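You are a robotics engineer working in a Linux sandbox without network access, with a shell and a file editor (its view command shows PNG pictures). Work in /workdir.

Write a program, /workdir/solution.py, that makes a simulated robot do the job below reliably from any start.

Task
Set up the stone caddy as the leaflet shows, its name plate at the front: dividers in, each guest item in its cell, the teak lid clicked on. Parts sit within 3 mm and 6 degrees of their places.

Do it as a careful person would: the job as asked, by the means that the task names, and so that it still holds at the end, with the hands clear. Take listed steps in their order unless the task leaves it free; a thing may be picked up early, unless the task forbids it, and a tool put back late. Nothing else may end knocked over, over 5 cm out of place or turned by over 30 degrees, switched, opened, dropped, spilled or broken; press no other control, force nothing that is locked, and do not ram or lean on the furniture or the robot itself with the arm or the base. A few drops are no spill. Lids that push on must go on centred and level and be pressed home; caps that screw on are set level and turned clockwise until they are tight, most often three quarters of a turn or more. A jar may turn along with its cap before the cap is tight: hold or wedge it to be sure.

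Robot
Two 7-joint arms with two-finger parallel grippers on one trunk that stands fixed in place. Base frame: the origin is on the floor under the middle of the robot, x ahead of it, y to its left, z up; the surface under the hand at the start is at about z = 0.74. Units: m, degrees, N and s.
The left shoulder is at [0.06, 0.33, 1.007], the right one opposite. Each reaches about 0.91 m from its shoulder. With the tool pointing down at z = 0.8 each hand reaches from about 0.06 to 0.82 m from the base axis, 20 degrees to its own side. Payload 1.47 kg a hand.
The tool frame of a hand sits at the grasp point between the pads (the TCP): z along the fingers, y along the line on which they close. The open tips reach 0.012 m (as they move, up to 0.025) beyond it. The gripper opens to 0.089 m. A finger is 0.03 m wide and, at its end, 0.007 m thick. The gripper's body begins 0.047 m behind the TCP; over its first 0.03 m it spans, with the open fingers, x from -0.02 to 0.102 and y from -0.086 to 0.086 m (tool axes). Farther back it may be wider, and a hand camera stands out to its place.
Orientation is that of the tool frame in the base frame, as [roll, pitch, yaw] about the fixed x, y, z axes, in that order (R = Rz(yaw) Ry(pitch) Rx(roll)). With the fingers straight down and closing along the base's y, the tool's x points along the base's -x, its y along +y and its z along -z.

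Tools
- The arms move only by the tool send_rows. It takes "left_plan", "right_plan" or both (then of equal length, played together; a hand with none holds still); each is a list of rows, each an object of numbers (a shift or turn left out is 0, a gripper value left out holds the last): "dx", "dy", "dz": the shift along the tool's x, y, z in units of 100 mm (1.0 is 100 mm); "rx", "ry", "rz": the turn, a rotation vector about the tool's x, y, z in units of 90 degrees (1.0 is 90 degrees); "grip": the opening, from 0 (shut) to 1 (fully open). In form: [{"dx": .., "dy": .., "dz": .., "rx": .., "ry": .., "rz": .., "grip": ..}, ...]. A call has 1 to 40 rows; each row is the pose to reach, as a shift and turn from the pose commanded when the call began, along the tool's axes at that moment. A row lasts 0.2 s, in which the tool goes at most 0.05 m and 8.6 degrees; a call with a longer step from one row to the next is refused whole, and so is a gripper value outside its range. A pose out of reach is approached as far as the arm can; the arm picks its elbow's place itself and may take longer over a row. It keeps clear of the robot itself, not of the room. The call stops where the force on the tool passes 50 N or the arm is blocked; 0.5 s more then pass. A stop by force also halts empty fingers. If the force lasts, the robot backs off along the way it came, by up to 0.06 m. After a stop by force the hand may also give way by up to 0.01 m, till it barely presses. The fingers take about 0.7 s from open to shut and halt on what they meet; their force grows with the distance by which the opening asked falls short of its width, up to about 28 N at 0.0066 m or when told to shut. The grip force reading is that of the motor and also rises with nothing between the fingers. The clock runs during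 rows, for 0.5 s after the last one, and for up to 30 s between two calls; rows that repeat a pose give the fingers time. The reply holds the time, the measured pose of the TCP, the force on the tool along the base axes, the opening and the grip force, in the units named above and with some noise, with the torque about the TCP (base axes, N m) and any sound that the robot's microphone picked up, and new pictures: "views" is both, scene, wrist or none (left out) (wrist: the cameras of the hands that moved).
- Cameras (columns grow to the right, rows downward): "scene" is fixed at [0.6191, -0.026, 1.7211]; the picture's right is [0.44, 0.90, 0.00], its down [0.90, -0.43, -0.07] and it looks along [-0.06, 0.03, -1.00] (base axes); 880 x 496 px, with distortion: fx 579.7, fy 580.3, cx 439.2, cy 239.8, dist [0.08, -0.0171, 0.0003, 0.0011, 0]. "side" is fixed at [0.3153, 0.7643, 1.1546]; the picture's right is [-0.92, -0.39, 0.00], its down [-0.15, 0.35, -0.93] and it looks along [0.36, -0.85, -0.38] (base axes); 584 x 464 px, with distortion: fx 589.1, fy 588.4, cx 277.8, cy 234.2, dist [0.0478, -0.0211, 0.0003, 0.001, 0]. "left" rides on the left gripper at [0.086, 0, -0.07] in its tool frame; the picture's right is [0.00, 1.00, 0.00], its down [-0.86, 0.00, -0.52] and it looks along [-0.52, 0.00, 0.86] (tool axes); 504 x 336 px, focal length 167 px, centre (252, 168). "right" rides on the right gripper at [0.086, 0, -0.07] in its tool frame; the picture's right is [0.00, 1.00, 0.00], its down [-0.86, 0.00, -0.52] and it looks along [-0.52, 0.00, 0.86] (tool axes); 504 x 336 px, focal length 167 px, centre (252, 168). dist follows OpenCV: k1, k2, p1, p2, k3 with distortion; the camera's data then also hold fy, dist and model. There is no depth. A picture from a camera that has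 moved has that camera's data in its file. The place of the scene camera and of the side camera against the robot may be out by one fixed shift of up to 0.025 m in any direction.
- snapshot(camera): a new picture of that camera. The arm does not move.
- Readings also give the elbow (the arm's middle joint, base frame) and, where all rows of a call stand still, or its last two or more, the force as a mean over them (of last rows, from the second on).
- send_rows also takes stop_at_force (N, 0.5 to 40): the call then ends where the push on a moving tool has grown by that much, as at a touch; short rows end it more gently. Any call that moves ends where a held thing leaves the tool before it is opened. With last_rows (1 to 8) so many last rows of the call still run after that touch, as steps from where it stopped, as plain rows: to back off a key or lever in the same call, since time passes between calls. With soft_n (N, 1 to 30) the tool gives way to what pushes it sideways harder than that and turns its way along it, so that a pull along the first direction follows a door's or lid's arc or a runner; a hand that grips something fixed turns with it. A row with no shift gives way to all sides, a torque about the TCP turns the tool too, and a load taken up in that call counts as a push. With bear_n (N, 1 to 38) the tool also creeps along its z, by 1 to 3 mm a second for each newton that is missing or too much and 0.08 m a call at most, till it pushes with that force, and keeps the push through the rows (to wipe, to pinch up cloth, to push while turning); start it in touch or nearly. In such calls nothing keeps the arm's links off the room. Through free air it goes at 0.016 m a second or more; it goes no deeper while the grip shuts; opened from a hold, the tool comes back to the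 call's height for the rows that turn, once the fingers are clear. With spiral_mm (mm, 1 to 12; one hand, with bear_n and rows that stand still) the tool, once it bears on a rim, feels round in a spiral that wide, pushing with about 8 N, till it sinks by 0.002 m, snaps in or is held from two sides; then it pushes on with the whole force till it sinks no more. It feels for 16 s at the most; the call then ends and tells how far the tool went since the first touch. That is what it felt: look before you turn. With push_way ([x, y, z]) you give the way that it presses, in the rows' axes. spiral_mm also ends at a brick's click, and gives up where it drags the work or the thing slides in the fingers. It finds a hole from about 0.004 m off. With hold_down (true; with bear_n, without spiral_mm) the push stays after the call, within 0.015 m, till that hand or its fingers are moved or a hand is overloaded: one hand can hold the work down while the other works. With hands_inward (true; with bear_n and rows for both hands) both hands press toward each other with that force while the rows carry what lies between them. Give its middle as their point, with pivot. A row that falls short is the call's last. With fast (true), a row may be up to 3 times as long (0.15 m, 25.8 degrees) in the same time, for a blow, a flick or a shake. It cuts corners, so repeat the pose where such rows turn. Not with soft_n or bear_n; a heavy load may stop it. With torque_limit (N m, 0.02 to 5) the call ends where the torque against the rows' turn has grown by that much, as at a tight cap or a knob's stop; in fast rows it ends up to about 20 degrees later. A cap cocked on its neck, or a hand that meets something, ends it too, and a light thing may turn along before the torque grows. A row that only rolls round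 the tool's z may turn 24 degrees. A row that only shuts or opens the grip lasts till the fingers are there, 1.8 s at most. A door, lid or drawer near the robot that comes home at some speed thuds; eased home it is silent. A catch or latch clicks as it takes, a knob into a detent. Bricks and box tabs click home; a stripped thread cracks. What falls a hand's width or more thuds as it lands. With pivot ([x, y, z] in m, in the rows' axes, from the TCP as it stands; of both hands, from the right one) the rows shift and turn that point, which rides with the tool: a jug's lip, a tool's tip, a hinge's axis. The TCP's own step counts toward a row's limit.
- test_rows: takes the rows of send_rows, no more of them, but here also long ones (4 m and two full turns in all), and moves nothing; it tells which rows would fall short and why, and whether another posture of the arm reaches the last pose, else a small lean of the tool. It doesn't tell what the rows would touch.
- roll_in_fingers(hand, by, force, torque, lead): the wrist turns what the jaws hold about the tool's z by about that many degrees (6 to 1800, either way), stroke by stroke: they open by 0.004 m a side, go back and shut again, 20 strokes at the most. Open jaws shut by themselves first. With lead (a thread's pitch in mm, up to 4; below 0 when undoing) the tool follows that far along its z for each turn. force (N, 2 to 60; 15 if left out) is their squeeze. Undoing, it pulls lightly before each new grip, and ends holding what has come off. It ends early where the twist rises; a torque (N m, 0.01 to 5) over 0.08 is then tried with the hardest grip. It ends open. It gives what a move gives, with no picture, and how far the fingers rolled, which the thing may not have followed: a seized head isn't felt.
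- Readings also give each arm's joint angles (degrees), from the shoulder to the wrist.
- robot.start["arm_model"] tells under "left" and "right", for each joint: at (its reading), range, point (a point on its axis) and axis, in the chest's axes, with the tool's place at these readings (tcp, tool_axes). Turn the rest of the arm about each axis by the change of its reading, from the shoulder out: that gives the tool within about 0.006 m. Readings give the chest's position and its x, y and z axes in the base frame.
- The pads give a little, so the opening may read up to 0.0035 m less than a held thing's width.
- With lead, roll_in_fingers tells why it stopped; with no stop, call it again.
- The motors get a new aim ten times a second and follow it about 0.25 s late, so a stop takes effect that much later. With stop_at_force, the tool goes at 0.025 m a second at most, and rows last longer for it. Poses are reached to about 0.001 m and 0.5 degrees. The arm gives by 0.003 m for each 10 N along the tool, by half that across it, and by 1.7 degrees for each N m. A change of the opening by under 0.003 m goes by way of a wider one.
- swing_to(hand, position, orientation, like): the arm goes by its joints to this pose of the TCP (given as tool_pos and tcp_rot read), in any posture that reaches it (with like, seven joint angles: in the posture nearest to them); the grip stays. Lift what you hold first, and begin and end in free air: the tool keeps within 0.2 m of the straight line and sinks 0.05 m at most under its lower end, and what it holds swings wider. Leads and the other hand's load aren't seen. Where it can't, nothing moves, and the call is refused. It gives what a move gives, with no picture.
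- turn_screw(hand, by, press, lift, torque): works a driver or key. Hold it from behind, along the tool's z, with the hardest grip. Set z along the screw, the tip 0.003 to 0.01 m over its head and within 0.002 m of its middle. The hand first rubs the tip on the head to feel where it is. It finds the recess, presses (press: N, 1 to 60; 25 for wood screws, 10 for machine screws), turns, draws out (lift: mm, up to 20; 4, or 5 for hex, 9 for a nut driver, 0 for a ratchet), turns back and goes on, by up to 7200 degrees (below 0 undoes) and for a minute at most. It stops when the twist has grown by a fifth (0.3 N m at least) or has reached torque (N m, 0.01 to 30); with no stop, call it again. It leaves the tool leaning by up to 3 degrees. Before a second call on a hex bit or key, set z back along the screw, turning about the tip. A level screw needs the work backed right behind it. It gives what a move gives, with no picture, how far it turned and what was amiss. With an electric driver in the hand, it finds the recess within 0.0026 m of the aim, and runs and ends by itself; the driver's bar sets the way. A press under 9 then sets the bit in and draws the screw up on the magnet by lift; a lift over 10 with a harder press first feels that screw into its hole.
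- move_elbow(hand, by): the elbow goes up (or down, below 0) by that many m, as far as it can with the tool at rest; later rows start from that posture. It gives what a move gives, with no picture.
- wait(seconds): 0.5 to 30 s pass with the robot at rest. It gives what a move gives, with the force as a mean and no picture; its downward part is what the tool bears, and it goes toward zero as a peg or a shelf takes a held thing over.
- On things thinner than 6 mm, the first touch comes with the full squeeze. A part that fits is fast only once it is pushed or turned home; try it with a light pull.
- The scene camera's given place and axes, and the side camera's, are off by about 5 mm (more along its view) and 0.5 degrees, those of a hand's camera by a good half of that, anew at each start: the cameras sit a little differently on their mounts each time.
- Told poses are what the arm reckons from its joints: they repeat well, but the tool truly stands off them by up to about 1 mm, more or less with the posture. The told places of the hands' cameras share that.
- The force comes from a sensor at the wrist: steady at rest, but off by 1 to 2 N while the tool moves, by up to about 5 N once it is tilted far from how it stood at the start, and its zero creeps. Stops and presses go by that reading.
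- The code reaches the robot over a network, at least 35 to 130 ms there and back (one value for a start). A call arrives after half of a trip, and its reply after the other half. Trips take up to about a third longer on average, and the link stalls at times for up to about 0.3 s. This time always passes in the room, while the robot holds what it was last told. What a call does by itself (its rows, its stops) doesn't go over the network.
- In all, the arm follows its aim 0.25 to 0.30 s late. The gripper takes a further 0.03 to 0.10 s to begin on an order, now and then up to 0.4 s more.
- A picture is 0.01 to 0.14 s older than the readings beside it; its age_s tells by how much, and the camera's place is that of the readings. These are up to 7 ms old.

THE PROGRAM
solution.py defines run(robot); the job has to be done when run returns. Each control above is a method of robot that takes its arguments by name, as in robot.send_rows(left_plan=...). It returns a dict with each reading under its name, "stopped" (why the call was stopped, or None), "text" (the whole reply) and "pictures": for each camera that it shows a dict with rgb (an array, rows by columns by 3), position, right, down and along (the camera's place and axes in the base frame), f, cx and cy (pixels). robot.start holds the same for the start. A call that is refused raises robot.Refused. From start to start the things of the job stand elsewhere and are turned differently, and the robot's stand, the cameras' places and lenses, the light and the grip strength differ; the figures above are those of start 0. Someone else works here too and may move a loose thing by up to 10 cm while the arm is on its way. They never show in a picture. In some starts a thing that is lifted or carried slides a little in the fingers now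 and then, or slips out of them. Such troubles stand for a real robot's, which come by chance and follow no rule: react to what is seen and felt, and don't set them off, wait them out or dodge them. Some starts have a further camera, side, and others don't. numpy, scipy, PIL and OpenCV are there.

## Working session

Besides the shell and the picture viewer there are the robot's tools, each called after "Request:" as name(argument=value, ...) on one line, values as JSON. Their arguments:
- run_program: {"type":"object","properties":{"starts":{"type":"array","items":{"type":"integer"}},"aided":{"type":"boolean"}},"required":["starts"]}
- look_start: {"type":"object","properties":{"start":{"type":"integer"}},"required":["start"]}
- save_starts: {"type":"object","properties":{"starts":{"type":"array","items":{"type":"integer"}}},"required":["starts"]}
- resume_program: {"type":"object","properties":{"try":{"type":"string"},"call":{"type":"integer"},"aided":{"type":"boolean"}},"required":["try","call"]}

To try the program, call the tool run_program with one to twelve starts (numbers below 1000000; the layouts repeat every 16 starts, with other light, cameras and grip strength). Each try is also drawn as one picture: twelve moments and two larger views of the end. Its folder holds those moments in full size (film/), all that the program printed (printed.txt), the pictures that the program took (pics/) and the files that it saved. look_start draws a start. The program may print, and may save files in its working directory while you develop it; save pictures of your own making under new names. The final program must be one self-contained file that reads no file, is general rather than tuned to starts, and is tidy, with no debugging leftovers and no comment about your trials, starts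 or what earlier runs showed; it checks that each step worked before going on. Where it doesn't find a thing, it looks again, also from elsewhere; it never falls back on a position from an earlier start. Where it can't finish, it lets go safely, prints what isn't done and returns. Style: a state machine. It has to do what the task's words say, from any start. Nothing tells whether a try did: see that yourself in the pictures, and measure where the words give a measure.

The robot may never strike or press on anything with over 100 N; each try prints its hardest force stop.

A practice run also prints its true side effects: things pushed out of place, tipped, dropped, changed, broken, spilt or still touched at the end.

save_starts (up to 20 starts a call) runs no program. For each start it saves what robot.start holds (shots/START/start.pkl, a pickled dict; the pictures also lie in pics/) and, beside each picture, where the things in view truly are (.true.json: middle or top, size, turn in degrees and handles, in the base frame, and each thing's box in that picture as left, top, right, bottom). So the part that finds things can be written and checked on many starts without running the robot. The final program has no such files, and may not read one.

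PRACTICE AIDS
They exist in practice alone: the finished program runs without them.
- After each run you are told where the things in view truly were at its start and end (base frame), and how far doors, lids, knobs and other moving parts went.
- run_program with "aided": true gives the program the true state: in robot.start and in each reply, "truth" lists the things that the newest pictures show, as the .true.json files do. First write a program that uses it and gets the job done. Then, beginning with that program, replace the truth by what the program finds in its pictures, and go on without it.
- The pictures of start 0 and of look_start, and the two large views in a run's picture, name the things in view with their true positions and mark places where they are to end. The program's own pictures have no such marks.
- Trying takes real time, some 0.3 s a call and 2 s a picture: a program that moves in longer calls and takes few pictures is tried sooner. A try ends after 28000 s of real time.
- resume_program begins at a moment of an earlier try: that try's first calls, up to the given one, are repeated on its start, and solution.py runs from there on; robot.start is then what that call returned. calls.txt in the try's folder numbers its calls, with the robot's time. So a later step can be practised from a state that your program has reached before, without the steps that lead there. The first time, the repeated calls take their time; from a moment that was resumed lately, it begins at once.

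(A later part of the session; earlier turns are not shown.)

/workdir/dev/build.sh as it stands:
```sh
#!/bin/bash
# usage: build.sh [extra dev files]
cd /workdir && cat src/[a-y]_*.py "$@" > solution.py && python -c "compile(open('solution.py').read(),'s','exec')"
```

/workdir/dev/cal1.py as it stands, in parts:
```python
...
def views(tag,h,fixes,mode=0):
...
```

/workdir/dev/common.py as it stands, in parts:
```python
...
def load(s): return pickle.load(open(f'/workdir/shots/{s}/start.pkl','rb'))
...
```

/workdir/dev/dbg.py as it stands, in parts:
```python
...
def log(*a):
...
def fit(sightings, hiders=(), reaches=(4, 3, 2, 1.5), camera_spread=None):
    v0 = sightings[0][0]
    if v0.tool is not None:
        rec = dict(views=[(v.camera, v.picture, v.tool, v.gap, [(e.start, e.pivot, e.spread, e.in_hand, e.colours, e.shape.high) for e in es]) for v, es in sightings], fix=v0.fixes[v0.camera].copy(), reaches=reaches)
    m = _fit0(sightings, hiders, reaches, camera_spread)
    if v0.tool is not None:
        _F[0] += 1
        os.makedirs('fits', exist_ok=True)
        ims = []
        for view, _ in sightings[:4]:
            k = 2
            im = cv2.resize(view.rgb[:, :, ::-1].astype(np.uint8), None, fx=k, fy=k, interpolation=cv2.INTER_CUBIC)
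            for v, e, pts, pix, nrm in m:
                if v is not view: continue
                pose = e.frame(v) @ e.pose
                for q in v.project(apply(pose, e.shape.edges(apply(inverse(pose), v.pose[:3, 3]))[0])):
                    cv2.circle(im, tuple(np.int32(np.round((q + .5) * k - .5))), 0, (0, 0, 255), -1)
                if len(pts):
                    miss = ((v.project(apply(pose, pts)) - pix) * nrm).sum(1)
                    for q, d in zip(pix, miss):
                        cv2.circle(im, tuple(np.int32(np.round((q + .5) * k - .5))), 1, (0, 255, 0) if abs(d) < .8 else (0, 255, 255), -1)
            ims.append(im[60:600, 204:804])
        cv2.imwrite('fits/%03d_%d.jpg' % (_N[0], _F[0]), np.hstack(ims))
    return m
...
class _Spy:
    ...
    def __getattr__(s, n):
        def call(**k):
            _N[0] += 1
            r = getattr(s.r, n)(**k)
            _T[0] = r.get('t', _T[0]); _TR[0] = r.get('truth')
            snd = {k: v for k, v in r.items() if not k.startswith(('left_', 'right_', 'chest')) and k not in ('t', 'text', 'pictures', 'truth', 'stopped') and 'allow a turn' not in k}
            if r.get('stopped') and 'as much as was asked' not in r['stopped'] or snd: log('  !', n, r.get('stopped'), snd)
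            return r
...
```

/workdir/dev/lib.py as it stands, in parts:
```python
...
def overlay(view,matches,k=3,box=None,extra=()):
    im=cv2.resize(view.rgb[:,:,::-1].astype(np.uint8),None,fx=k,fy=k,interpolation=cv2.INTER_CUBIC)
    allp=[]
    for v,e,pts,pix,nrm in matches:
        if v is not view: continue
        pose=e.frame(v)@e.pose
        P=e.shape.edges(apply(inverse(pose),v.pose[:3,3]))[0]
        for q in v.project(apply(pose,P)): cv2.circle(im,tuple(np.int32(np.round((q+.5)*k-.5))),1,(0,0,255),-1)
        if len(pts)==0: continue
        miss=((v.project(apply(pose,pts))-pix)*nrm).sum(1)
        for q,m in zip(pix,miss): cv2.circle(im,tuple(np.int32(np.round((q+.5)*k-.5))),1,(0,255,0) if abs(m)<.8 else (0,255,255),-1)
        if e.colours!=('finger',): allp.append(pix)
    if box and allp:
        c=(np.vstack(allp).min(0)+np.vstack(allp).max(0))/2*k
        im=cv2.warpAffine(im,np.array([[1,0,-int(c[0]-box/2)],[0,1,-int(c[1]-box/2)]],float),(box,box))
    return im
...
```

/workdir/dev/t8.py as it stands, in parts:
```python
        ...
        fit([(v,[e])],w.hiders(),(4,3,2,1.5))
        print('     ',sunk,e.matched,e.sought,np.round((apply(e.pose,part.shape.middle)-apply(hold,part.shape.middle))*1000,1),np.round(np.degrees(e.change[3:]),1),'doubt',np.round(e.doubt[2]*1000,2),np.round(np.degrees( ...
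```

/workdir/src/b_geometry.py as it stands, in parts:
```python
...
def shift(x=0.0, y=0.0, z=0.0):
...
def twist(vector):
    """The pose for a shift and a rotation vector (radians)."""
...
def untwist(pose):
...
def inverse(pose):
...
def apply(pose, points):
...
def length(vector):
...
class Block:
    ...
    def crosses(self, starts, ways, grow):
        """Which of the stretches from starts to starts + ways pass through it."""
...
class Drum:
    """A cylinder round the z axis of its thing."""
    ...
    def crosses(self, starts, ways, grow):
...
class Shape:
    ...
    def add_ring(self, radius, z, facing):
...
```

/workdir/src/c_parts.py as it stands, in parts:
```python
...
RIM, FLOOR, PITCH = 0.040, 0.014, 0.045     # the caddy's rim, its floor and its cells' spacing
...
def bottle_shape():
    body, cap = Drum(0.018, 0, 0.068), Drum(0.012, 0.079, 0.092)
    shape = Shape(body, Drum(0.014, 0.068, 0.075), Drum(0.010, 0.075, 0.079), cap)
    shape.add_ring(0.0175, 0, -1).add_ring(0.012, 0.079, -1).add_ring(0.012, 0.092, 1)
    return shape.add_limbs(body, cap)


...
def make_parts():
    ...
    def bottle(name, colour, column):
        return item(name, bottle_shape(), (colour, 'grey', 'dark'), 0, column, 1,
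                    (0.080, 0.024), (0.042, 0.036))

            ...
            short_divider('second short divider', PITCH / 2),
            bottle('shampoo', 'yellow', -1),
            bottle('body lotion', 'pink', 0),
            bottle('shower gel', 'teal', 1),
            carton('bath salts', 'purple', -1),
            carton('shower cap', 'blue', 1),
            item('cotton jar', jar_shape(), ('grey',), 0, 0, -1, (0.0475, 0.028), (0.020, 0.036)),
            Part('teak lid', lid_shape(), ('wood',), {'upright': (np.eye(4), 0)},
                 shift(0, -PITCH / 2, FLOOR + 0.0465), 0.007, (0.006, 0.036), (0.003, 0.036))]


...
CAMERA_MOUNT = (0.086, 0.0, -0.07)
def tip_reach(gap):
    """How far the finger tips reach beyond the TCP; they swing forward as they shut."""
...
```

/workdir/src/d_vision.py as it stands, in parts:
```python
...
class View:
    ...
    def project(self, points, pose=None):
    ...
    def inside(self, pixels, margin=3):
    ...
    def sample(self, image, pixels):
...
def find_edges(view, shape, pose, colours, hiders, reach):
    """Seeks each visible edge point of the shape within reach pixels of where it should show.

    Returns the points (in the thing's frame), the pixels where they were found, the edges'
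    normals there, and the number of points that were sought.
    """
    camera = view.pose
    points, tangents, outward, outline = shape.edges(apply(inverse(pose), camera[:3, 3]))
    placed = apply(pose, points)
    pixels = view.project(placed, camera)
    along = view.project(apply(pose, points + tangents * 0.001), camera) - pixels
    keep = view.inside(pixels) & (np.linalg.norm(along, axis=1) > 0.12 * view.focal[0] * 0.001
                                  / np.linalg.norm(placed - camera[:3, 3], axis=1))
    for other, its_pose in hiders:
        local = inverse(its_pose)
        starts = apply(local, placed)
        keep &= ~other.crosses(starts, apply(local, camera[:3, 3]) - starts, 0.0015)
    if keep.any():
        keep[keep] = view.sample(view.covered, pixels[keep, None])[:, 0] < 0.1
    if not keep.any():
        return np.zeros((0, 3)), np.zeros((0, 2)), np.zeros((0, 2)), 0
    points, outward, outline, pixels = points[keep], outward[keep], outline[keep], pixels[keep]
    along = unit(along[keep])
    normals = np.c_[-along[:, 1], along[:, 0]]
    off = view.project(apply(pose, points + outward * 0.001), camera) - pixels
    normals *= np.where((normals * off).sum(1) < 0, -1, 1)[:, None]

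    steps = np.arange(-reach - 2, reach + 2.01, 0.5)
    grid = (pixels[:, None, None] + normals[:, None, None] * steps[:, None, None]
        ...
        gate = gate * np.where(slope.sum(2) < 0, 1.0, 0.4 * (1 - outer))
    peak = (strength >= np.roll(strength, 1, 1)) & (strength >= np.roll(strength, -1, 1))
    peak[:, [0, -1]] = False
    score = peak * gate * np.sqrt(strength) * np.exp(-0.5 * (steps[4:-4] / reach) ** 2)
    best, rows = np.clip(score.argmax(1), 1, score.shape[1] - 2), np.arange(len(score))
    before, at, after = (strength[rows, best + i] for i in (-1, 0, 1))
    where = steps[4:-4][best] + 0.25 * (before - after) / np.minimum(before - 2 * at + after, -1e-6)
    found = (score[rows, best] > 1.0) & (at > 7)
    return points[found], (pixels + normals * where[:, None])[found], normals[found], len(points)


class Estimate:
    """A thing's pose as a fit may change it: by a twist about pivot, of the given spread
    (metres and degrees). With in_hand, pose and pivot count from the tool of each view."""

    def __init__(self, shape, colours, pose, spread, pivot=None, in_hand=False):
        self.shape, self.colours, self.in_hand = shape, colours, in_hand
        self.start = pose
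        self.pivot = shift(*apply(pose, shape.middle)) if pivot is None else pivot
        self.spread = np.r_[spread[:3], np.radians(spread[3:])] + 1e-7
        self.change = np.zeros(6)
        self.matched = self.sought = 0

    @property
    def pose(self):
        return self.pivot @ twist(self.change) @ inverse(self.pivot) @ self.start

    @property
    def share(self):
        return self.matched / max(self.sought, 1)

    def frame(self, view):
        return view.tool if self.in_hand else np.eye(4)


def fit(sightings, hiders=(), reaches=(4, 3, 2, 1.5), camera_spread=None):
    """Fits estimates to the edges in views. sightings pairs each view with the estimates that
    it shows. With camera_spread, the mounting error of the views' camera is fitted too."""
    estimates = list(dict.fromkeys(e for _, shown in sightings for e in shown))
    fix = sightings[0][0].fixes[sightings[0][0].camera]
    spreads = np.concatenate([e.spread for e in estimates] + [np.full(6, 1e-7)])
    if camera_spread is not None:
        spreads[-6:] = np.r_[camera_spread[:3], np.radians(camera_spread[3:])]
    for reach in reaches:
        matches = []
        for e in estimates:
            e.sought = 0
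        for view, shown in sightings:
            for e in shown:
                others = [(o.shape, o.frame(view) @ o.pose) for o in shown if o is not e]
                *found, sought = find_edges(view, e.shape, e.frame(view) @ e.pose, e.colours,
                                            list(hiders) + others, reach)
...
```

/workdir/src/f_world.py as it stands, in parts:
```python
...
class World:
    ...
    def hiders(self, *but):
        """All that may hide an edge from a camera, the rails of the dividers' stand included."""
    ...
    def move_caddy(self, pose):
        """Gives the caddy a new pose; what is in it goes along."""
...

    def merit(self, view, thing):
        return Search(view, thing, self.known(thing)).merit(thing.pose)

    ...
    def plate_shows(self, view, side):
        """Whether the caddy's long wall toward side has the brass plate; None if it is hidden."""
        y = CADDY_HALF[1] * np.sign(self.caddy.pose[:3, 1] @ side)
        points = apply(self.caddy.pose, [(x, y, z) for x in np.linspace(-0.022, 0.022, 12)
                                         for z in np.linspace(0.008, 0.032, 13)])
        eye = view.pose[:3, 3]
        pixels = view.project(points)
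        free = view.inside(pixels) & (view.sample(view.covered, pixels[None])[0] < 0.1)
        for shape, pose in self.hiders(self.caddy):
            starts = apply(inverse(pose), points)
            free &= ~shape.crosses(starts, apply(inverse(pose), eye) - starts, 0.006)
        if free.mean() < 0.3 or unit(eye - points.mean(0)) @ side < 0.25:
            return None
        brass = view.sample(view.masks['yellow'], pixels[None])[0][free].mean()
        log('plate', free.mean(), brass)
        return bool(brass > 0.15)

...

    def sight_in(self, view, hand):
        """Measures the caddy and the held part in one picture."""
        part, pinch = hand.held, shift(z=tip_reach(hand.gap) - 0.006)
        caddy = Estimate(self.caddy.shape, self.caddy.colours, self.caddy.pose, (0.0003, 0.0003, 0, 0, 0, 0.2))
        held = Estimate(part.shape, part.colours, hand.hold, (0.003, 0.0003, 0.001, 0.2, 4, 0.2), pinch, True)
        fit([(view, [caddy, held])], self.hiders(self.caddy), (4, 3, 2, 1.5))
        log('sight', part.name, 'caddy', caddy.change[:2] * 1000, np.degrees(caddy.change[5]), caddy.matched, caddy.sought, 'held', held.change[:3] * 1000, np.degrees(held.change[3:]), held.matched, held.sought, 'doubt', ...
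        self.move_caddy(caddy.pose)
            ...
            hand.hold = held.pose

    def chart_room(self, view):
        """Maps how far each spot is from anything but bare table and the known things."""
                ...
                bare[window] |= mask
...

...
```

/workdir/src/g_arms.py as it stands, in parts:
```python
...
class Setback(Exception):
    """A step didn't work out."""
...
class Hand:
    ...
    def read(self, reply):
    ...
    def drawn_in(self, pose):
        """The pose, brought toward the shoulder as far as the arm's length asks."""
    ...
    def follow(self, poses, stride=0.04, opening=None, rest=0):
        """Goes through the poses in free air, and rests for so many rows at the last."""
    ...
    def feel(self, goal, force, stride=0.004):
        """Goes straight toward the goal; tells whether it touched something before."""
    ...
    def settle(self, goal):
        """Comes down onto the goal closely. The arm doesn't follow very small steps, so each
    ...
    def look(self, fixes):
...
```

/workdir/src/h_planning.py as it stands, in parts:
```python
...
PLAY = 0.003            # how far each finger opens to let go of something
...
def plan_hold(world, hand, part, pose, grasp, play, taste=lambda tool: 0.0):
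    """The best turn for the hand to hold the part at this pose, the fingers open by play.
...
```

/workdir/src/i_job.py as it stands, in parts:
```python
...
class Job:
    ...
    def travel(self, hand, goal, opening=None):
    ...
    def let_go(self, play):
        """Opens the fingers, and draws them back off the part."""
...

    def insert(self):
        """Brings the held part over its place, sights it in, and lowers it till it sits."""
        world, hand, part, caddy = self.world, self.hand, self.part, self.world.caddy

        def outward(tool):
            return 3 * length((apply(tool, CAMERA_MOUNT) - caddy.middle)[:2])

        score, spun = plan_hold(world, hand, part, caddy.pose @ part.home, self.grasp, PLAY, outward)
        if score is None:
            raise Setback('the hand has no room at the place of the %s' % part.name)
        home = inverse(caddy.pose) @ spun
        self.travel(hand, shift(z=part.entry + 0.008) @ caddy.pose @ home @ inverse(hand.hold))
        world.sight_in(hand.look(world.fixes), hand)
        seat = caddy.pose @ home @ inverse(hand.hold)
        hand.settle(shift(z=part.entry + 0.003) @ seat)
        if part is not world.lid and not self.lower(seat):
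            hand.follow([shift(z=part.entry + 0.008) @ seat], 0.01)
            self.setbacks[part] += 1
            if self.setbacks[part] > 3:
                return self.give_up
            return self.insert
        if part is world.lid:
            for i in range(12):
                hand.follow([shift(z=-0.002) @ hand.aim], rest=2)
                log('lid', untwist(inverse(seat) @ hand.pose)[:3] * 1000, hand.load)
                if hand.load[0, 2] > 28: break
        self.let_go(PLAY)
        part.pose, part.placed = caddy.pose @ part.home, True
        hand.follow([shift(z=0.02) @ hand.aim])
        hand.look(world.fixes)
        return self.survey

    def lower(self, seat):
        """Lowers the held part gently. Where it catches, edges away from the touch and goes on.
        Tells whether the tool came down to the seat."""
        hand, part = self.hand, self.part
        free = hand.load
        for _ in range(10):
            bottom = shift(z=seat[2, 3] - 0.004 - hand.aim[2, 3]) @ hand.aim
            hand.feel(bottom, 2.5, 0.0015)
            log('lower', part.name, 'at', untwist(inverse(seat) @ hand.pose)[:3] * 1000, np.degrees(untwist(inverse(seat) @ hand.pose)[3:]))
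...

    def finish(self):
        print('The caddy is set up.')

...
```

View /workdir/pics/m1.png

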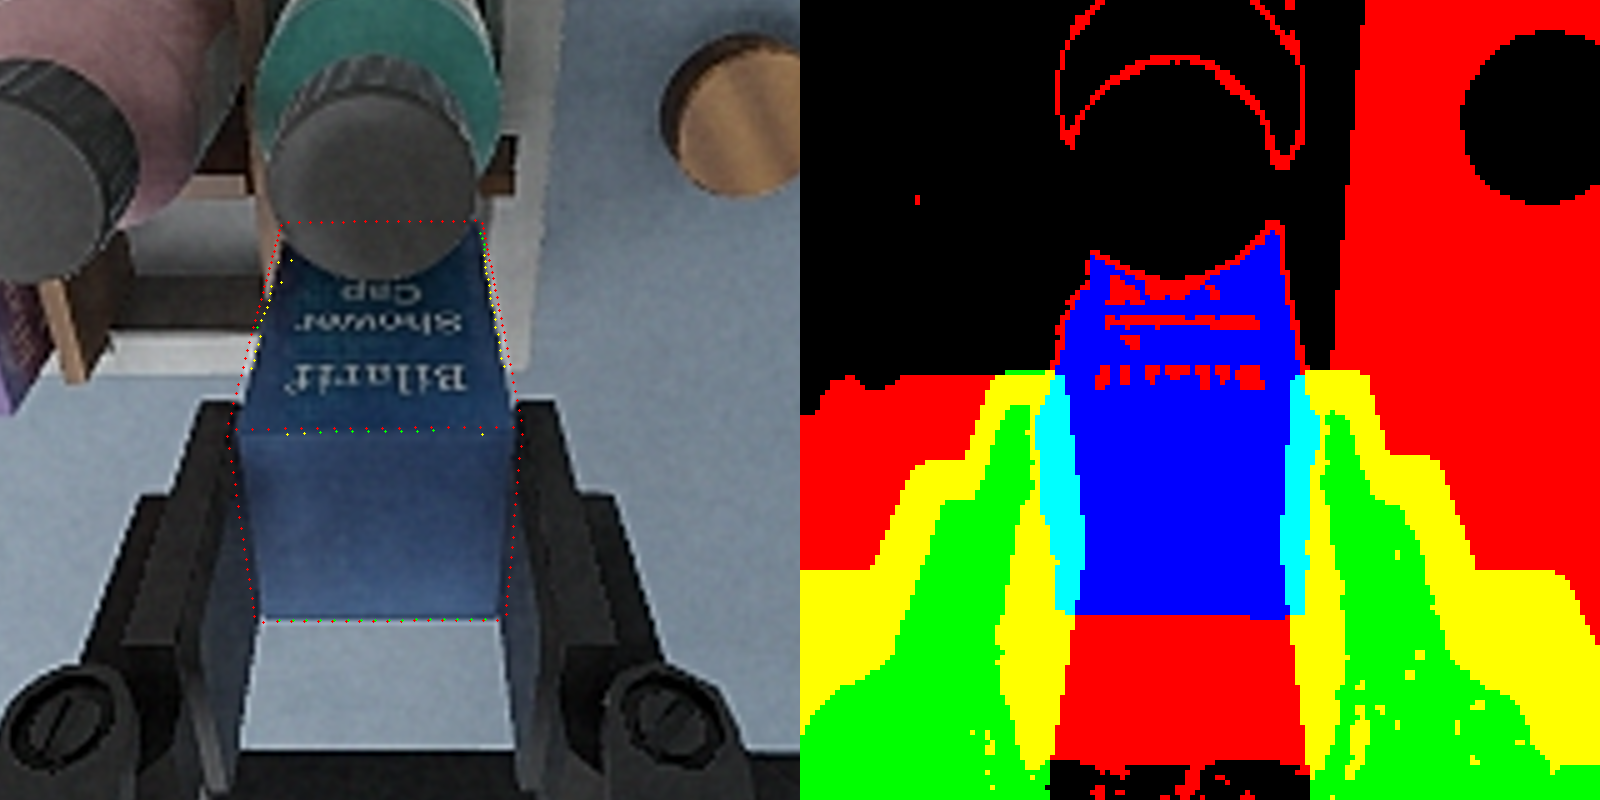

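```bash
cd /workdir && python - <<'E'
p='src/d_vision.py'; s=open(p).read()
old=s[s.index('class Estimate:'):]
new='''class Estimate:
    """A thing's pose as a fit may change it: by a twist about pivot, of the given spread
    (metres and degrees). With in_hand, pose and pivot count from the tool of each view.
    A seventh unknown takes up the pixels by which blur makes the thing look thicker."""

    def __init__(self, shape, colours, pose, spread, pivot=None, in_hand=False):
        self.shape, self.colours, self.in_hand = shape, colours, in_hand
        self.start = pose
        self.pivot = shift(*apply(pose, shape.middle)) if pivot is None else pivot
        self.spread = np.r_[spread[:3], np.radians(spread[3:]), 0.4] + 1e-7
        self.change = np.zeros(7)
        self.matched = self.sought = 0

    @property
    def pose(self):
        return self.pivot @ twist(self.change[:6]) @ inverse(self.pivot) @ self.start

    @property
    def share(self):
        return self.matched / max(self.sought, 1)

    def frame(self, view):
        return view.tool if self.in_hand else np.eye(4)


def fit(sightings, hiders=(), reaches=(4, 3, 2, 1.5), camera_spread=None):
    """Fits estimates to the edges in views. sightings pairs each view with the estimates that
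    it shows. With camera_spread, the mounting error of the views' camera is fitted too."""
    estimates = list(dict.fromkeys(e for _, shown in sightings for e in shown))
    fix = sightings[0][0].fixes[sightings[0][0].camera]
    spreads = np.concatenate([e.spread for e in estimates] + [np.full(6, 1e-7)])
    if camera_spread is not None:
        spreads[-6:] = np.r_[camera_spread[:3], np.radians(camera_spread[3:])]
    for reach in reaches:
        matches = []
        for e in estimates:
            e.sought = 0
        for view, shown in sightings:
            for e in shown:
                others = [(o.shape, o.frame(view) @ o.pose) for o in shown if o is not e]
                *found, sought = find_edges(view, e.shape, e.frame(view) @ e.pose, e.colours,
                                            list(hiders) + others, reach)
                matches.append((view, e, *found))
                e.sought += sought
        for _ in range(4):
            state = np.concatenate([e.change for e in estimates] + [fix * (camera_spread is not None)])
            normal, pull = np.diag(spreads ** -2.0), -state / spreads ** 2
            for e in estimates:
                e.matched = 0
            for view, e, points, pixels, normals, outline in matches:
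                camera, pivot = view.pose, e.frame(view) @ e.pivot
                placed = apply(e.frame(view) @ e.pose, points)
                miss = ((view.project(placed, camera) - pixels) * normals).sum(1) + e.change[6] * outline
                seen, scaled = apply(inverse(camera), placed), normals * view.focal
                slope = np.c_[scaled, -(scaled * seen[:, :2]).sum(1) / seen[:, 2]] / seen[:, 2:]
                local = slope @ camera[:3, :3].T @ pivot[:3, :3]
                lever = apply(inverse(pivot), placed) - e.change[:3]
                rows, i = np.zeros((len(miss), len(spreads))), 7 * estimates.index(e)
                rows[:, i:i + 7] = np.c_[local, np.cross(lever, local), outline]
                rows[:, -6:] = -np.c_[slope, np.cross(seen, slope)]
                weight = 2.0 / (1 + (miss / (0.3 * reach)) ** 2) ** 2
                normal += rows.T @ (rows * weight[:, None])
                pull -= rows.T @ (weight * miss)
                e.matched += int((np.abs(miss) < 0.8).sum())
            step = np.linalg.solve(normal, pull)
            for i, e in enumerate(estimates):
                e.change = e.change + step[7 * i:7 * i + 7]
            if camera_spread is not None:
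                fix += step[-6:]
    doubt = np.sqrt(np.diag(np.linalg.inv(normal)))
    for i, e in enumerate(estimates):
        e.doubt = doubt[7 * i:7 * i + 7]
    return matches

'''
s=s.replace(old,new)
s=s.replace("""    Returns the points (in the thing's frame), the pixels where they were found, the edges'
    normals there, and the number of points that were sought.""","""    Returns the points (in the thing's frame), the pixels where they were found, the edges'
    normals there, which of them lie on the outline, and the number of points that were sought.""")
s=s.replace("return np.zeros((0, 3)), np.zeros((0, 2)), np.zeros((0, 2)), 0","return np.zeros((0, 3)), np.zeros((0, 2)), np.zeros((0, 2)), np.zeros(0), 0")
s=s.replace("    return points[found], (pixels + normals * where[:, None])[found], normals[found], len(points)","    pixels = pixels + normals * where[:, None]\n    return points[found], pixels[found], normals[found], outline[found], len(points)")
open(p,'w').write(s)
for p in ('dev/lib.py','dev/dbg.py'):
    s=open(p).read().replace('for v,e,pts,pix,nrm in','for v,e,pts,pix,nrm,_ in').replace('for v, e, pts, pix, nrm in','for v, e, pts, pix, nrm, _ in'); open(p,'w').write(s)
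s=open('dev/t8.py').read().replace("np.degrees(e.change[3:]),1)","np.degrees(e.change[3:6]),1),np.round(e.change[6],2)"); open('dev/t8.py','w').write(s)
E
python dev/t8.py; python - <<'E'
import pickle
for n in (141,174,199,280,308): print(pickle.load(open('/workdir/runs/015_start0/views/%03d.pkl'%n,'rb'))['gap'])
E
```

```text
60 long divider true [ 0.  -0.5  0.5] 0
      0 74 77 [ 0. -0. -1.] [-0. -0. -0.] -0.13 doubt 0.7 0.4
      0.004 75 79 [ 0.  -0.   0.4] [-0.   0.5 -0. ] -0.1 doubt 1.41 0.57
      0.008 75 79 [-0.  -0.   0.7] [-0.   0.5 -0. ] -0.09 doubt 1.38 0.6
87 first short divider true [-0.1  0.3  3.4] 3
      0 82 84 [-0.3 -0.1  3.3] [ 0.1 -2.9 -0. ] 0.1 doubt 1.61 0.56
      0.004 82 84 [-0.5 -0.1  4.9] [ 0.1 -2.8 -0.1] 0.13 doubt 1.57 0.56
      0.008 82 85 [-0.8 -0.1  6.3] [ 0.1 -2.7 -0.1] 0.15 doubt 1.56 0.59
114 second short divider true [-0.4 -0.2  3.4] 4
      0 80 82 [-0.3 -0.1  0.6] [ 0. -3. -0.] -0.15 doubt 1.59 0.54
      0.004 82 82 [-0.6 -0.2  1.9] [ 0.  -2.9 -0.1] -0.08 doubt 1.56 0.54
      0.008 82 82 [-0.8 -0.2  3.3] [ 0.  -2.9 -0.1] -0.02 doubt 1.53 0.55
141 shampoo true [-0.1  0.7 -0.4] 1
      0 108 111 [ 0.2  0.5 -0.6] [-0.2  0.2  0. ] 0.35 doubt 0.38 0.27
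      0.004 108 112 [ 0.2  0.5 -0.5] [-0.2  0.2  0. ] 0.38 doubt 0.39 0.27
      0.008 79 122 [-1.7  0.4  7.2] [-0.2 -2.1 -0. ] 0.72 doubt 1.19 0.41
174 body lotion true [ 0.  -0.3  0.6] 0
      0 113 114 [-0.2 -0.  -0.2] [-0.  -0.4 -0. ] 0.33 doubt 0.36 0.23
      0.004 115 115 [-0.2 -0.  -0.1] [-0.  -0.4 -0. ] 0.35 doubt 0.36 0.23
      0.008 91 123 [-1.5 -0.1  5.7] [ 0.  -1.8  0. ] 0.57 doubt 0.67 0.3
199 shower gel true [-0.7  0.7 -0.1] 0
      0 101 114 [-0.1  0.3 -0.9] [-0.2 -0.2  0. ] 0.21 doubt 0.37 0.28
      0.004 78 119 [-1.   0.2  2.7] [-0.1 -1.4 -0. ] 0.41 doubt 0.51 0.27
      0.008 97 128 [-3.  -0.1 11.8] [ 0.1 -3.8  0. ] 0.59 doubt 0.48 0.28
236 shower gel true [-0.5  0.1  5.5] 0
      0 111 122 [-0.1  0.1  4.4] [-0.1 -0.3  0. ] 0.24 doubt 0.39 0.27
      0.004 111 122 [-0.2  0.1  4.5] [-0.1 -0.3  0. ] 0.26 doubt 0.39 0.26
      0.008 109 122 [-0.3  0.1  4.6] [-0.1 -0.4 -0. ] 0.29 doubt 0.39 0.25
280 bath salts true [ 0.3 -0.  -0.2] 1
      0 60 66 [-0.  -0.1 -0.1] [0.  0.1 0. ] -0.24 doubt 0.33 0.34
      0.004 60 66 [-0.1 -0.1 -0.1] [0. 0. 0.] -0.23 doubt 0.33 0.35
      0.008 34 69 [-0.  -0.1  8. ] [ 0.   0.1 -0. ] -0.25 doubt 4.0 1.86
308 shower cap true [0.1 0.2 3.7] 1
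      0 24 69 [ 0.4 -0.   2.2] [ 0.   1.2 -0. ] -0.25 doubt 0.37 0.54
      0.004 27 69 [0.5 0.  2.2] [ 0.   1.3 -0. ] -0.22 doubt 0.37 0.58
      0.008 35 75 [-2.7 -0.2  8.9] [ 0.  -5.4 -0. ] -0.37 doubt 0.8 1.91
344 shower cap true [4.1 0.7 2.6] 6
      0 51 74 [ 0.1 -0.  -0.3] [ 0.   0.5 -0. ] -0.22 doubt 0.56 0.85
      0.004 58 73 [1.3 0.1 3. ] [-0.1  3.4  0. ] -0.65 doubt 0.37 0.51
      0.008 49 79 [0.1 0.  9.4] [-0.   0.4  0. ] -0.28 doubt 0.71 1.66
0.0249
0.0249
0.0249
0.0368
0.0348
```

```bash
cd /workdir && python - <<'E'
p='src/f_world.py'; s=open(p).read()
old=s[s.index('    def sight_in(self'):s.index('    def chart_room')]
new='''    def measure_hold(self, view, hand):
        """Measures how the held part sits in the fingers: it may have sunk or pitched there."""
        part, pinch = hand.held, shift(z=tip_reach(hand.gap) - 0.006)

        def held(start, pitch):
            estimate = Estimate(part.shape, part.colours, start, (3e-4, 3e-4, 0.003, 0.2, pitch, 0.2), pinch, True)
            fit([(view, [estimate])], self.hiders())
            return estimate

        down = -view.tool[2, :3]
        best = max((held(shift(*down * sunk) @ hand.hold, 4) for sunk in (0, 0.004, 0.008)),
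                   key=lambda estimate: estimate.matched * (1 - 15 * length((estimate.pose - hand.hold)[:3, 3])))
        log('hold', part.name, (best.pose - hand.hold)[:3, 3] * 1000, np.degrees(best.change[3:6]), best.matched, best.sought)
        if abs(np.degrees(best.change[4])) > 1.2:
            hand.hold = best.pose
        else:
            sunk = down @ (held(shift(*down * (down @ (best.pose - hand.hold)[:3, 3])) @ hand.hold, 0).pose - hand.hold)[:3, 3]
            hand.hold = shift(*down * max(sunk, 0)) @ hand.hold

    def hidden(self, points, eye, *but):
        """Which of the points are hidden from the eye by something."""
        hidden = np.zeros(len(points), bool)
        for shape, pose in self.hiders(*but):
            starts = apply(inverse(pose), points)
            hidden |= shape.crosses(starts, apply(inverse(pose), eye) - starts, 0.005)
        return hidden

    def track(self, view, thing, spread, hiders=()):
        """Fits a thing that is expected to be much where it was."""
        estimate = Estimate(thing.shape, thing.colours, thing.pose, spread)
        fit([(view, [estimate])], self.hiders(thing) + list(hiders))
        log('track', thing.name, estimate.change[:3] * 1000, np.degrees(estimate.change[3:6]), estimate.matched, estimate.sought)
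        return estimate

'''
s=s.replace(old,new)
old=s[s.index("        free = view.inside(pixels) & (view.sample(view.covered"):s.index("        if free.mean() < 0.3")]
s=s.replace(old,"""        free = (view.inside(pixels) & (view.sample(view.covered, pixels[None])[0] < 0.1)
                & ~self.hidden(points, eye, self.caddy))
""")
open(p,'w').write(s)

p='src/i_job.py'; s=open(p).read()
old=s[s.index('    def insert(self'):s.index('    def finish(self')]
new='''    def insert(self):
        """Brings the held part over its place, sights it in, and lowers it till it sits."""
        world, hand, part, caddy = self.world, self.hand, self.part, self.world.caddy

        def outward(tool):
            return 6 * length((apply(tool, CAMERA_MOUNT) - caddy.middle)[:2])

        score, spun = plan_hold(world, hand, part, world.place_of(part), self.grasp, PLAY, outward)
        if score is None:
            raise Setback('the hand has no room at the place of the %s' % part.name)
        spin = inverse(world.place_of(part)) @ spun
        above = shift(z=part.entry + 0.012) @ spun @ inverse(hand.hold)
        while part.waist and world.hidden(apply(above @ hand.hold, [(0, 0, 0)]), apply(above, CAMERA_MOUNT))[0]:
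            above = shift(z=0.005) @ above
        self.travel(hand, hand.drawn_in(above))
        view = hand.look(world.fixes)
        world.measure_hold(view, hand)
        held = [(part.shape, hand.pose @ hand.hold)]
        estimate = world.track(view, caddy, (0.0005, 0.0005, 0, 0, 0, 0.3), held)
        if estimate.share < 0.4:
            raise Setback('the caddy is not where it was')
        world.move_caddy(estimate.pose)
        if part is world.lid:
            world.jar.pose = world.track(view, world.jar, (0.0005, 0.0005, 0, 0, 0, 0), held).pose
        seat = world.place_of(part) @ spin @ inverse(hand.hold)
        hand.settle(shift(z=part.entry + 0.003) @ seat)
        if part is not world.lid and not self.lower(seat):
            hand.follow([shift(z=part.entry + 0.012) @ seat], 0.01)
            self.setbacks[part] += 1
            if self.setbacks[part] > 3:
                return self.give_up
            return self.insert
        if part is world.lid:
            for i in range(14):
                hand.follow([shift(z=-0.002) @ hand.aim], rest=2)
                log('lid', untwist(inverse(seat) @ hand.pose)[:3] * 1000, hand.load)
                if hand.load[0, 2] > 28: break
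        self.let_go(PLAY)
        part.pose, part.placed = world.place_of(part) @ spin, True
        return self.check

    def check(self):
        """Looks whether the part sits at its place."""
        world, hand, part = self.world, self.hand, self.part
        hand.follow([shift(z=0.02) @ hand.aim])
        view = hand.look(world.fixes)
        world.track(view, part, (0.001, 0.001, 0.004, 3, 3, 3 * bool(part.period)))
        part.pose = world.track(view, part, (0.001, 0.001, 0, 0, 0, 3 * bool(part.period))).pose
        return self.survey

    def lower(self, seat):
        """Lowers the held part gently. Where it catches, edges away from the touch and goes on.
        Tells whether the tool came down to the seat."""
        hand, part = self.hand, self.part
        free = hand.load
        for _ in range(8):
            bottom = shift(z=seat[2, 3] - 0.004 - hand.aim[2, 3]) @ hand.aim
            hand.feel(bottom, 2.5, 0.0015)
            height = hand.pose[2, 3] - seat[2, 3]
            log('lower', part.name, 'at', untwist(inverse(seat) @ hand.pose)[:3] * 1000, np.degrees(untwist(inverse(seat) @ hand.pose)[3:]))
            if height < 0.002:
                return True
            hand.follow([shift(z=-0.0012) @ hand.aim], rest=2)
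            force, torque = (hand.load - free) @ hand.pose[:3, :3]
            log('   press', untwist(inverse(seat) @ hand.pose)[:3] * 1000, force, torque)
            if force[2] > -0.7:
                continue
            if height < 0.010:
                return True
            step = np.clip(0.0004 * force[:2], -0.0006, 0.0006)
            if part.waist:
                outward = self.world.caddy.pose[:3, :2] @ np.sign(part.home[:2, 3])
                step += (0.0007 if height > 0.036 else -0.0007) * outward @ hand.pose[:3, :2]
            elif abs(force[1]) < -0.7 * force[2]:
                touch = -torque[1] / force[2] - hand.hold[0, 3]
                step[0] -= 0.0007 * np.sign(touch) * (abs(touch) > 0.025)
            hand.follow([shift(z=0.003) @ hand.aim @ shift(*step)], rest=2)
        return False

'''
s=s.replace(old,new)
open(p,'w').write(s)
p='src/f_world.py'; s=open(p).read()
s=s.replace('''    def merit(self, view, thing):''','''    def place_of(self, part):
        """The pose that the part is to have."""
        return (self.jar if part is self.lid else self.caddy).pose @ part.home

    def merit(self, view, thing):''')
open(p,'w').write(s)
p='src/c_parts.py'; s=open(p).read()
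s=s.replace("shift(0, -PITCH / 2, FLOOR + 0.0465), 0.007, (0.006, 0.036)","shift(z=0.0465), 0.007, (0.004, 0.036)")
s=s.replace("(0.080, 0.024)","(0.080, 0.025)").replace("Drum(0.012, 0.079, 0.092)","Drum(0.0125, 0.079, 0.092)").replace("add_ring(0.012, 0.079, -1).add_ring(0.012, 0.092, 1)","add_ring(0.0125, 0.079, -1).add_ring(0.012, 0.092, 1)")
open(p,'w').write(s)
E
cp runs/015_start0/views/state294.pkl dev/resume.pkl; dev/build.sh dev/dbg.py
```

```text
(no output)
```

Request:
resume_program(try="015_start0", call=294, aided=true)

```text
start 0: the program ran to its end; ended at 760 s after 77 calls; force stops 0; side effects: hk cotton lid is still touched; picture: runs/016_start0/film.png
truly, at the start (base frame, m): stone caddy middle [0.625, 0.125, 0.76], turned -39.0 degrees; long divider middle [0.543, 0.318, 0.766], turned -86.0 degrees; short divider middle [0.587, 0.321, 0.766], turned -86.0 degrees; short divider middle [0.632, 0.325, 0.766], turned -86.0 degrees; guest shampoo bottle middle [0.452, 0.104, 0.786], turned -179.0 degrees; guest body lotion bottle middle [0.439, -0.028, 0.786], turned -90.0 degrees; guest shower gel bottle middle [0.673, -0.151, 0.786], turned 167.0 degrees; bath salts box middle [0.778, -0.168, 0.769], turned -146.0 degrees; shower cap box middle [0.627, -0.283, 0.769], turned 92.0 degrees; cotton jar middle [0.595, -0.037, 0.766], turned -38.0 degrees; teak lid middle [0.521, -0.047, 0.747], turned 37.0 degrees; divider stand middle [0.587, 0.321, 0.748], turned -86.0 degrees
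truly, at the end (base frame, m): stone caddy middle [0.523, 0.08, 0.76], turned -89.0 degrees; long divider middle [0.523, 0.08, 0.774], turned -89.0 degrees; short divider middle [0.523, 0.103, 0.774], turned 1.0 degrees; short divider middle [0.524, 0.058, 0.774], turned 1.0 degrees; guest shampoo bottle middle [0.544, 0.125, 0.8], turned -118.0 degrees; guest body lotion bottle middle [0.546, 0.08, 0.8], turned -74.0 degrees; guest shower gel bottle middle [0.547, 0.037, 0.8], turned 93.0 degrees; bath salts box middle [0.501, 0.125, 0.783], turned -180.0 degrees; shower cap box middle [0.502, 0.035, 0.783], turned -90.0 degrees; cotton jar middle [0.501, 0.08, 0.78], turned 112.0 degrees; teak lid middle [0.27, 0.41, 0.979], turned -171.0 degrees; divider stand middle [0.587, 0.321, 0.748], turned -85.0 degrees
Setback: the hand has no room at the place of the teak lid
Setback: the teak lid is not to be seen
Setback: the teak lid is not to be seen
Setback: the teak lid is not to be seen
Setback: the teak lid is not to be seen
Setback: the teak lid is not to be seen
Setback: the teak lid is not to be seen
Not done: teak lid
```

```bash
cd /workdir; cat runs/016_start0/printed.txt; grep -v "> choose\|> survey\|'taken'" runs/016_start0/log.txt | cut -c1-200 | head -110
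```

```text
Setback: the hand has no room at the place of the teak lid
Setback: the teak lid is not to be seen
Setback: the teak lid is not to be seen
Setback: the teak lid is not to be seen
Setback: the teak lid is not to be seen
Setback: the teak lid is not to be seen
Setback: the teak lid is not to be seen
Not done: teak lid
609 #3 > pick_to_insert shower cap right
619 #6 refine shower cap merit 0.95 share 0.95 195 climb [0.00 0.00] moved [-0.73 0.11] 0.05 at [626.22 -283.38]
625 #9 refine shower cap merit 0.84 share 0.97 343 climb [0.00 0.00] moved [0.11 0.41] -0.15 at [626.34 -282.97]
632 #14 > insert shower cap right
642 #17   true-hold [0.51 -0.20 3.86] tilt 0
642 #17 hold shower cap [1.01 -0.52 2.27] [0.06 1.24 -0.02] 71 92
642 #17 track caddy [0.23 -0.25 -0.00] [-0.00 0.00 -0.02] 147 153
649 #21   ! send_rows stopped in row 3 (right hand): the force on the tool changed by as much as was asked; the commanded pose now lies on the row's line, as far along as the tool got {'stopped in row
649 #21 lower shower cap at [-1.29 0.51 -41.46] [-0.15 -0.06 -0.19]
650 #22    press [-1.29 0.61 -41.36] [-0.16 -0.40 -1.99] [0.05 -0.01 -0.00]
659 #25   ! send_rows stopped in row 10 (right hand): the force on the tool changed by as much as was asked; the commanded pose now lies on the row's line, as far along as the tool got {'stopped in ro
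659 #25 lower shower cap at [0.58 -0.53 -1.79] [-0.15 -0.06 -0.19]
661 #27 > check shower cap right
663 #29 track shower cap [0.59 -0.05 1.01] [-0.03 -0.13 0.25] 95 104
663 #29 track shower cap [1.06 0.03 0.00] [0.00 -0.00 0.11] 95 103
672 #32 > pick_to_insert cotton jar right
682 #35 refine cotton jar merit 0.95 share 0.86 154 climb [0.00 2.00] moved [0.86 0.87] 0.00 at [595.23 -36.40]
688 #38 refine cotton jar merit 0.96 share 0.82 302 climb [0.00 0.00] moved [0.23 -0.25] 0.00 at [595.46 -36.65]
694 #43 > insert cotton jar right
704 #46   true-hold [0.37 0.52 1.53] tilt 0
704 #46 hold cotton jar [-0.51 -0.28 0.32] [0.07 -0.56 0.00] 67 90
704 #46 track caddy [-0.14 -0.29 -0.00] [-0.00 -0.00 0.12] 171 172
713 #49   ! send_rows stopped in row 11 (right hand): the force on the tool changed by as much as was asked; the commanded pose now lies on the row's line, as far along as the tool got {'stopped in ro
713 #49 lower cotton jar at [0.34 1.16 -2.55] [-0.10 -0.10 0.15]
715 #50    press [0.85 0.76 -2.35] [-0.11 0.39 -2.10] [0.02 0.03 0.00]
717 #52 > check cotton jar right
719 #54 track cotton jar [-0.56 0.34 1.01] [0.11 -1.04 0.00] 110 136
719 #54 track cotton jar [-0.41 0.28 0.00] [-0.00 -0.00 0.00] 109 133
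727 #57 > pick_to_insert teak lid left
737 #60 refine teak lid merit 0.85 share 0.73 86 climb [2.00 0.00] moved [0.68 0.92] 0.00 at [520.31 -47.56]
744 #63 refine teak lid merit 0.89 share 0.86 175 climb [0.00 0.00] moved [0.14 0.57] 0.00 at [520.45 -46.99]
750 #68 > insert teak lid left
750 #68   EXC Setback('the hand has no room at the place of the teak lid')
758 #72   EXC Setback('the teak lid is not to be seen')
758 #73   EXC Setback('the teak lid is not to be seen')
758 #74   EXC Setback('the teak lid is not to be seen')
758 #75   EXC Setback('the teak lid is not to be seen')
758 #76   EXC Setback('the teak lid is not to be seen')
758 #77   EXC Setback('the teak lid is not to be seen')
758 #77 > give_up teak lid left
758 #77 cpu 6.11
```

```bash
cd /workdir; for r in 015_start0 016_start0; do ls -l --time-style=full-iso runs/$r | awk '{print $7,$9}'; ls -l --time-style=full-iso runs/$r/views | awk '{print $7,$9}' | sed -n '2p;$p'; done; for r in runs/007*; do stat -c '%y %n' $r/printed.txt; done; tail -3 runs/016_start0/calls.txt; nproc
```

```text
 
00:00:00.000000000 calls.txt
12:56:11.596705173 film
00:00:00.000000000 film.png
12:53:50.856711493 fits
12:55:16.144707663 log.txt
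12:53:50.739325772 pics
12:55:16.143113945 printed.txt
12:35:50.310395593 solution.py
12:53:50.796711496 views
12:36:05.485864644 003.pkl
12:49:11.264724049 state294.pkl
 
00:00:00.000000000 calls.txt
13:28:35.852617858 film
00:00:00.000000000 film.png
13:27:13.676621549 fits
13:27:47.057991857 log.txt
13:27:46.793338928 pics
13:27:47.057991857 printed.txt
13:12:19.308514935 solution.py
13:27:47.052620050 views
13:24:20.172629341 003.pkl
13:27:47.057991857 state077.pkl
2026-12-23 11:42:53.752902675 +0000 runs/007_start0/printed.txt
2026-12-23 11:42:52.732902721 +0000 runs/007_start1/printed.txt
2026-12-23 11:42:50.908902803 +0000 runs/007_start15/printed.txt
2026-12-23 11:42:53.746691586 +0000 runs/007_start5/printed.txt
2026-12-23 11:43:17.384901614 +0000 runs/007_start8/printed.txt
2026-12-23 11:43:16.176901668 +0000 runs/007_start9/printed.txt
369 759.2 s snapshot
370 759.5 s snapshot
371 759.9 s snapshot
2
```

```bash
cd /workdir && ls runs/016_start0/views runs/016_start0/fits | tr '\n' ' '; python - <<'E'
import cv2,numpy as np,glob
f=lambda n:cv2.imread(sorted(glob.glob('runs/016_start0/fits/%03d_*.jpg'%n))[-1])
ims=[f(17),f(29),f(46),f(54)]
cv2.imwrite('pics/m1.png',np.vstack([np.hstack(ims[:2]),np.hstack(ims[2:])]))
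E
```

```text
runs/016_start0/fits: 006_1.jpg 009_2.jpg 017_3.jpg 017_4.jpg 017_5.jpg 017_6.jpg 029_7.jpg 029_8.jpg 035_9.jpg 038_10.jpg 046_11.jpg 046_12.jpg 046_13.jpg 046_14.jpg 046_15.jpg 054_16.jpg 054_17.jpg 060_18.jpg 063_19.jpg  runs/016_start0/views: 003.pkl 006.pkl 009.pkl 017.pkl 029.pkl 032.pkl 035.pkl 038.pkl 046.pkl 054.pkl 057.pkl 060.pkl 063.pkl 072.pkl 073.pkl 074.pkl 075.pkl 076.pkl 077.pkl state003.pkl state032.pkl state057.pkl state072.pkl state073.pkl state074.pkl state075.pkl state076.pkl state077.pkl 
```

View /workdir/pics/m1.png

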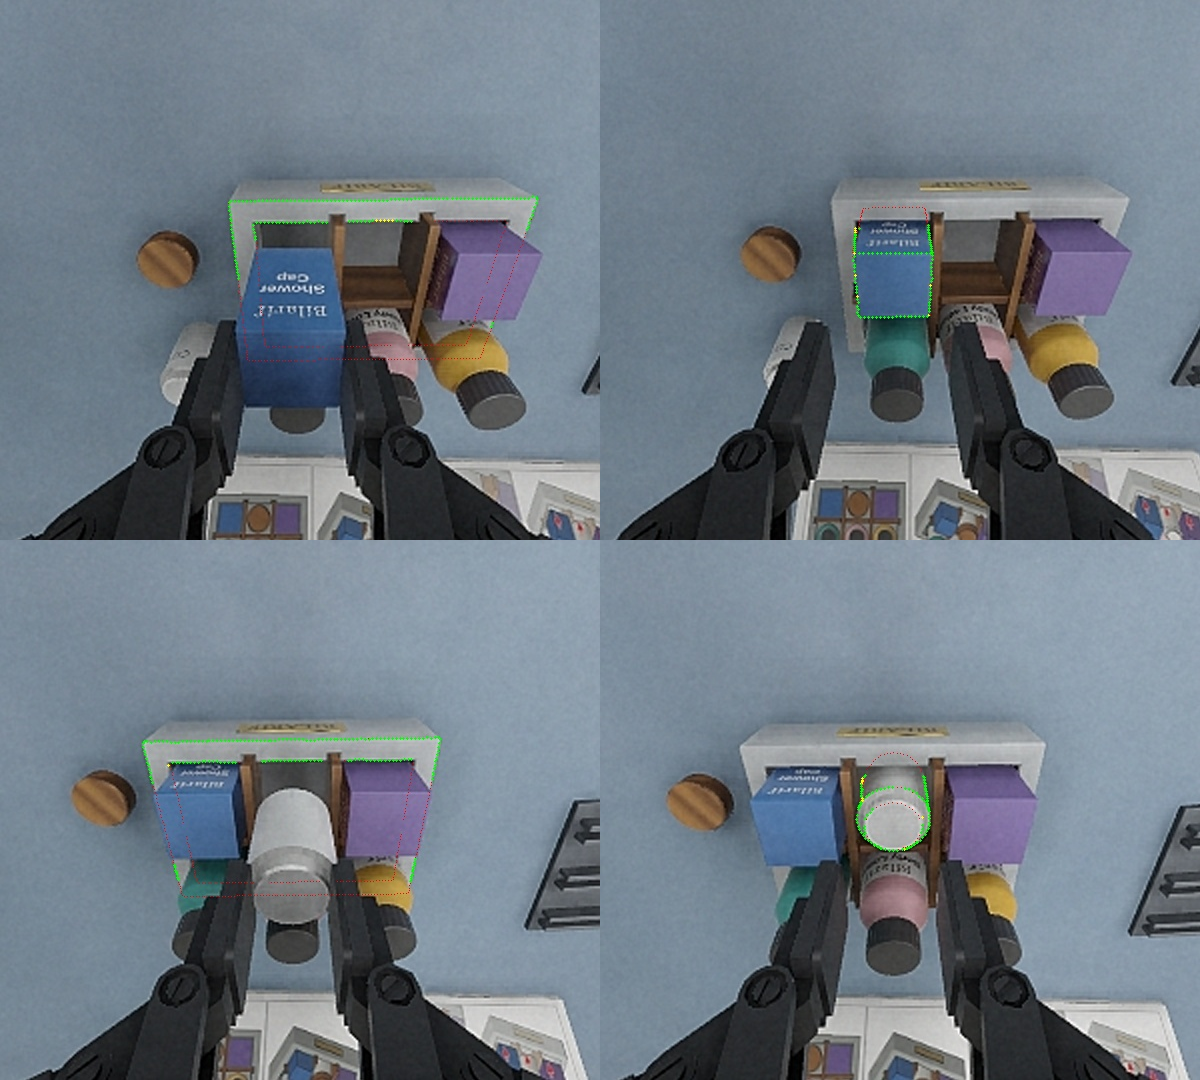

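```bash
cd /workdir && python - <<'E'
p='src/i_job.py'; s=open(p).read()
s=s.replace("score, spun = plan_hold(world, hand, part, world.place_of(part), self.grasp, PLAY, outward)","lift = shift(z=0.009 * (part is world.lid))\n        score, spun = plan_hold(world, hand, part, lift @ world.place_of(part), self.grasp, PLAY * (part is not world.lid), outward)")
s=s.replace("        spin = inverse(world.place_of(part)) @ spun\n","        spun = inverse(lift) @ spun\n        spin = inverse(world.place_of(part)) @ spun\n")
s=s.replace("""            for i in range(14):
                hand.follow([shift(z=-0.002) @ hand.aim], rest=2)
                log('lid', untwist(inverse(seat) @ hand.pose)[:3] * 1000, hand.load)
                if hand.load[0, 2] > 28: break
        self.let_go(PLAY)""","""            for i in range(26):
                hand.follow([shift(z=-0.001) @ hand.aim], rest=2)
                log('lid', untwist(inverse(seat) @ hand.aim)[2] * 1000, untwist(inverse(seat) @ hand.pose)[:3] * 1000, hand.load, hand.gap * 1000)
                if hand.load[0, 2] > 30: break
            hand.look(world.fixes)
            hand.follow([shift(z=hand.pose[2, 3] - hand.aim[2, 3]) @ hand.aim], rest=2)
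        self.let_go(PLAY if part is not world.lid else 0.0013)""")
open(p,'w').write(s)
p='dev/dbg.py'; s=open(p).read()
s=s.replace("and 'allow a turn' not in k}","and 'allow a turn' not in k and 'stopped in' not in k and k != 'taken'}")
open(p,'w').write(s)
E
dev/build.sh dev/dbg.py
```

```text
(no output)
```

Request:
resume_program(try="015_start0", call=294, aided=true)

```text
start 0: the program ran to its end; ended at 791 s after 97 calls; force stops 0; side effects: hk cotton lid is still touched; picture: runs/017_start0/film.png
truly, at the start (base frame, m): stone caddy middle [0.625, 0.125, 0.76], turned -39.0 degrees; long divider middle [0.543, 0.318, 0.766], turned -86.0 degrees; short divider middle [0.587, 0.321, 0.766], turned -86.0 degrees; short divider middle [0.632, 0.325, 0.766], turned -86.0 degrees; guest shampoo bottle middle [0.452, 0.104, 0.786], turned -179.0 degrees; guest body lotion bottle middle [0.439, -0.028, 0.786], turned -90.0 degrees; guest shower gel bottle middle [0.673, -0.151, 0.786], turned 167.0 degrees; bath salts box middle [0.778, -0.168, 0.769], turned -146.0 degrees; shower cap box middle [0.627, -0.283, 0.769], turned 92.0 degrees; cotton jar middle [0.595, -0.037, 0.766], turned -38.0 degrees; teak lid middle [0.521, -0.047, 0.747], turned 37.0 degrees; divider stand middle [0.587, 0.321, 0.748], turned -86.0 degrees
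truly, at the end (base frame, m): stone caddy middle [0.524, 0.08, 0.76], turned -89.0 degrees; long divider middle [0.523, 0.08, 0.774], turned -89.0 degrees; short divider middle [0.523, 0.103, 0.774], turned 1.0 degrees; short divider middle [0.524, 0.058, 0.774], turned 1.0 degrees; guest shampoo bottle middle [0.544, 0.125, 0.8], turned -118.0 degrees; guest body lotion bottle middle [0.546, 0.08, 0.8], turned -74.0 degrees; guest shower gel bottle middle [0.547, 0.037, 0.8], turned 93.0 degrees; bath salts box middle [0.501, 0.125, 0.783], turned -180.0 degrees; shower cap box middle [0.5, 0.036, 0.783], turned -89.0 degrees; cotton jar middle [0.5, 0.08, 0.78], turned 107.0 degrees; teak lid middle [0.407, 0.135, 0.968], turned -52.0 degrees; divider stand middle [0.587, 0.321, 0.748], turned -85.0 degrees
Setback: the left hand was stopped: None
Setback: it found no way there; nothing moved
Setback: it found no way there; nothing moved
Setback: it found no way there; nothing moved
Setback: it found no way there; nothing moved
Setback: it found no way there; nothing moved
Setback: it found no way there; nothing moved
Not done: teak lid
```

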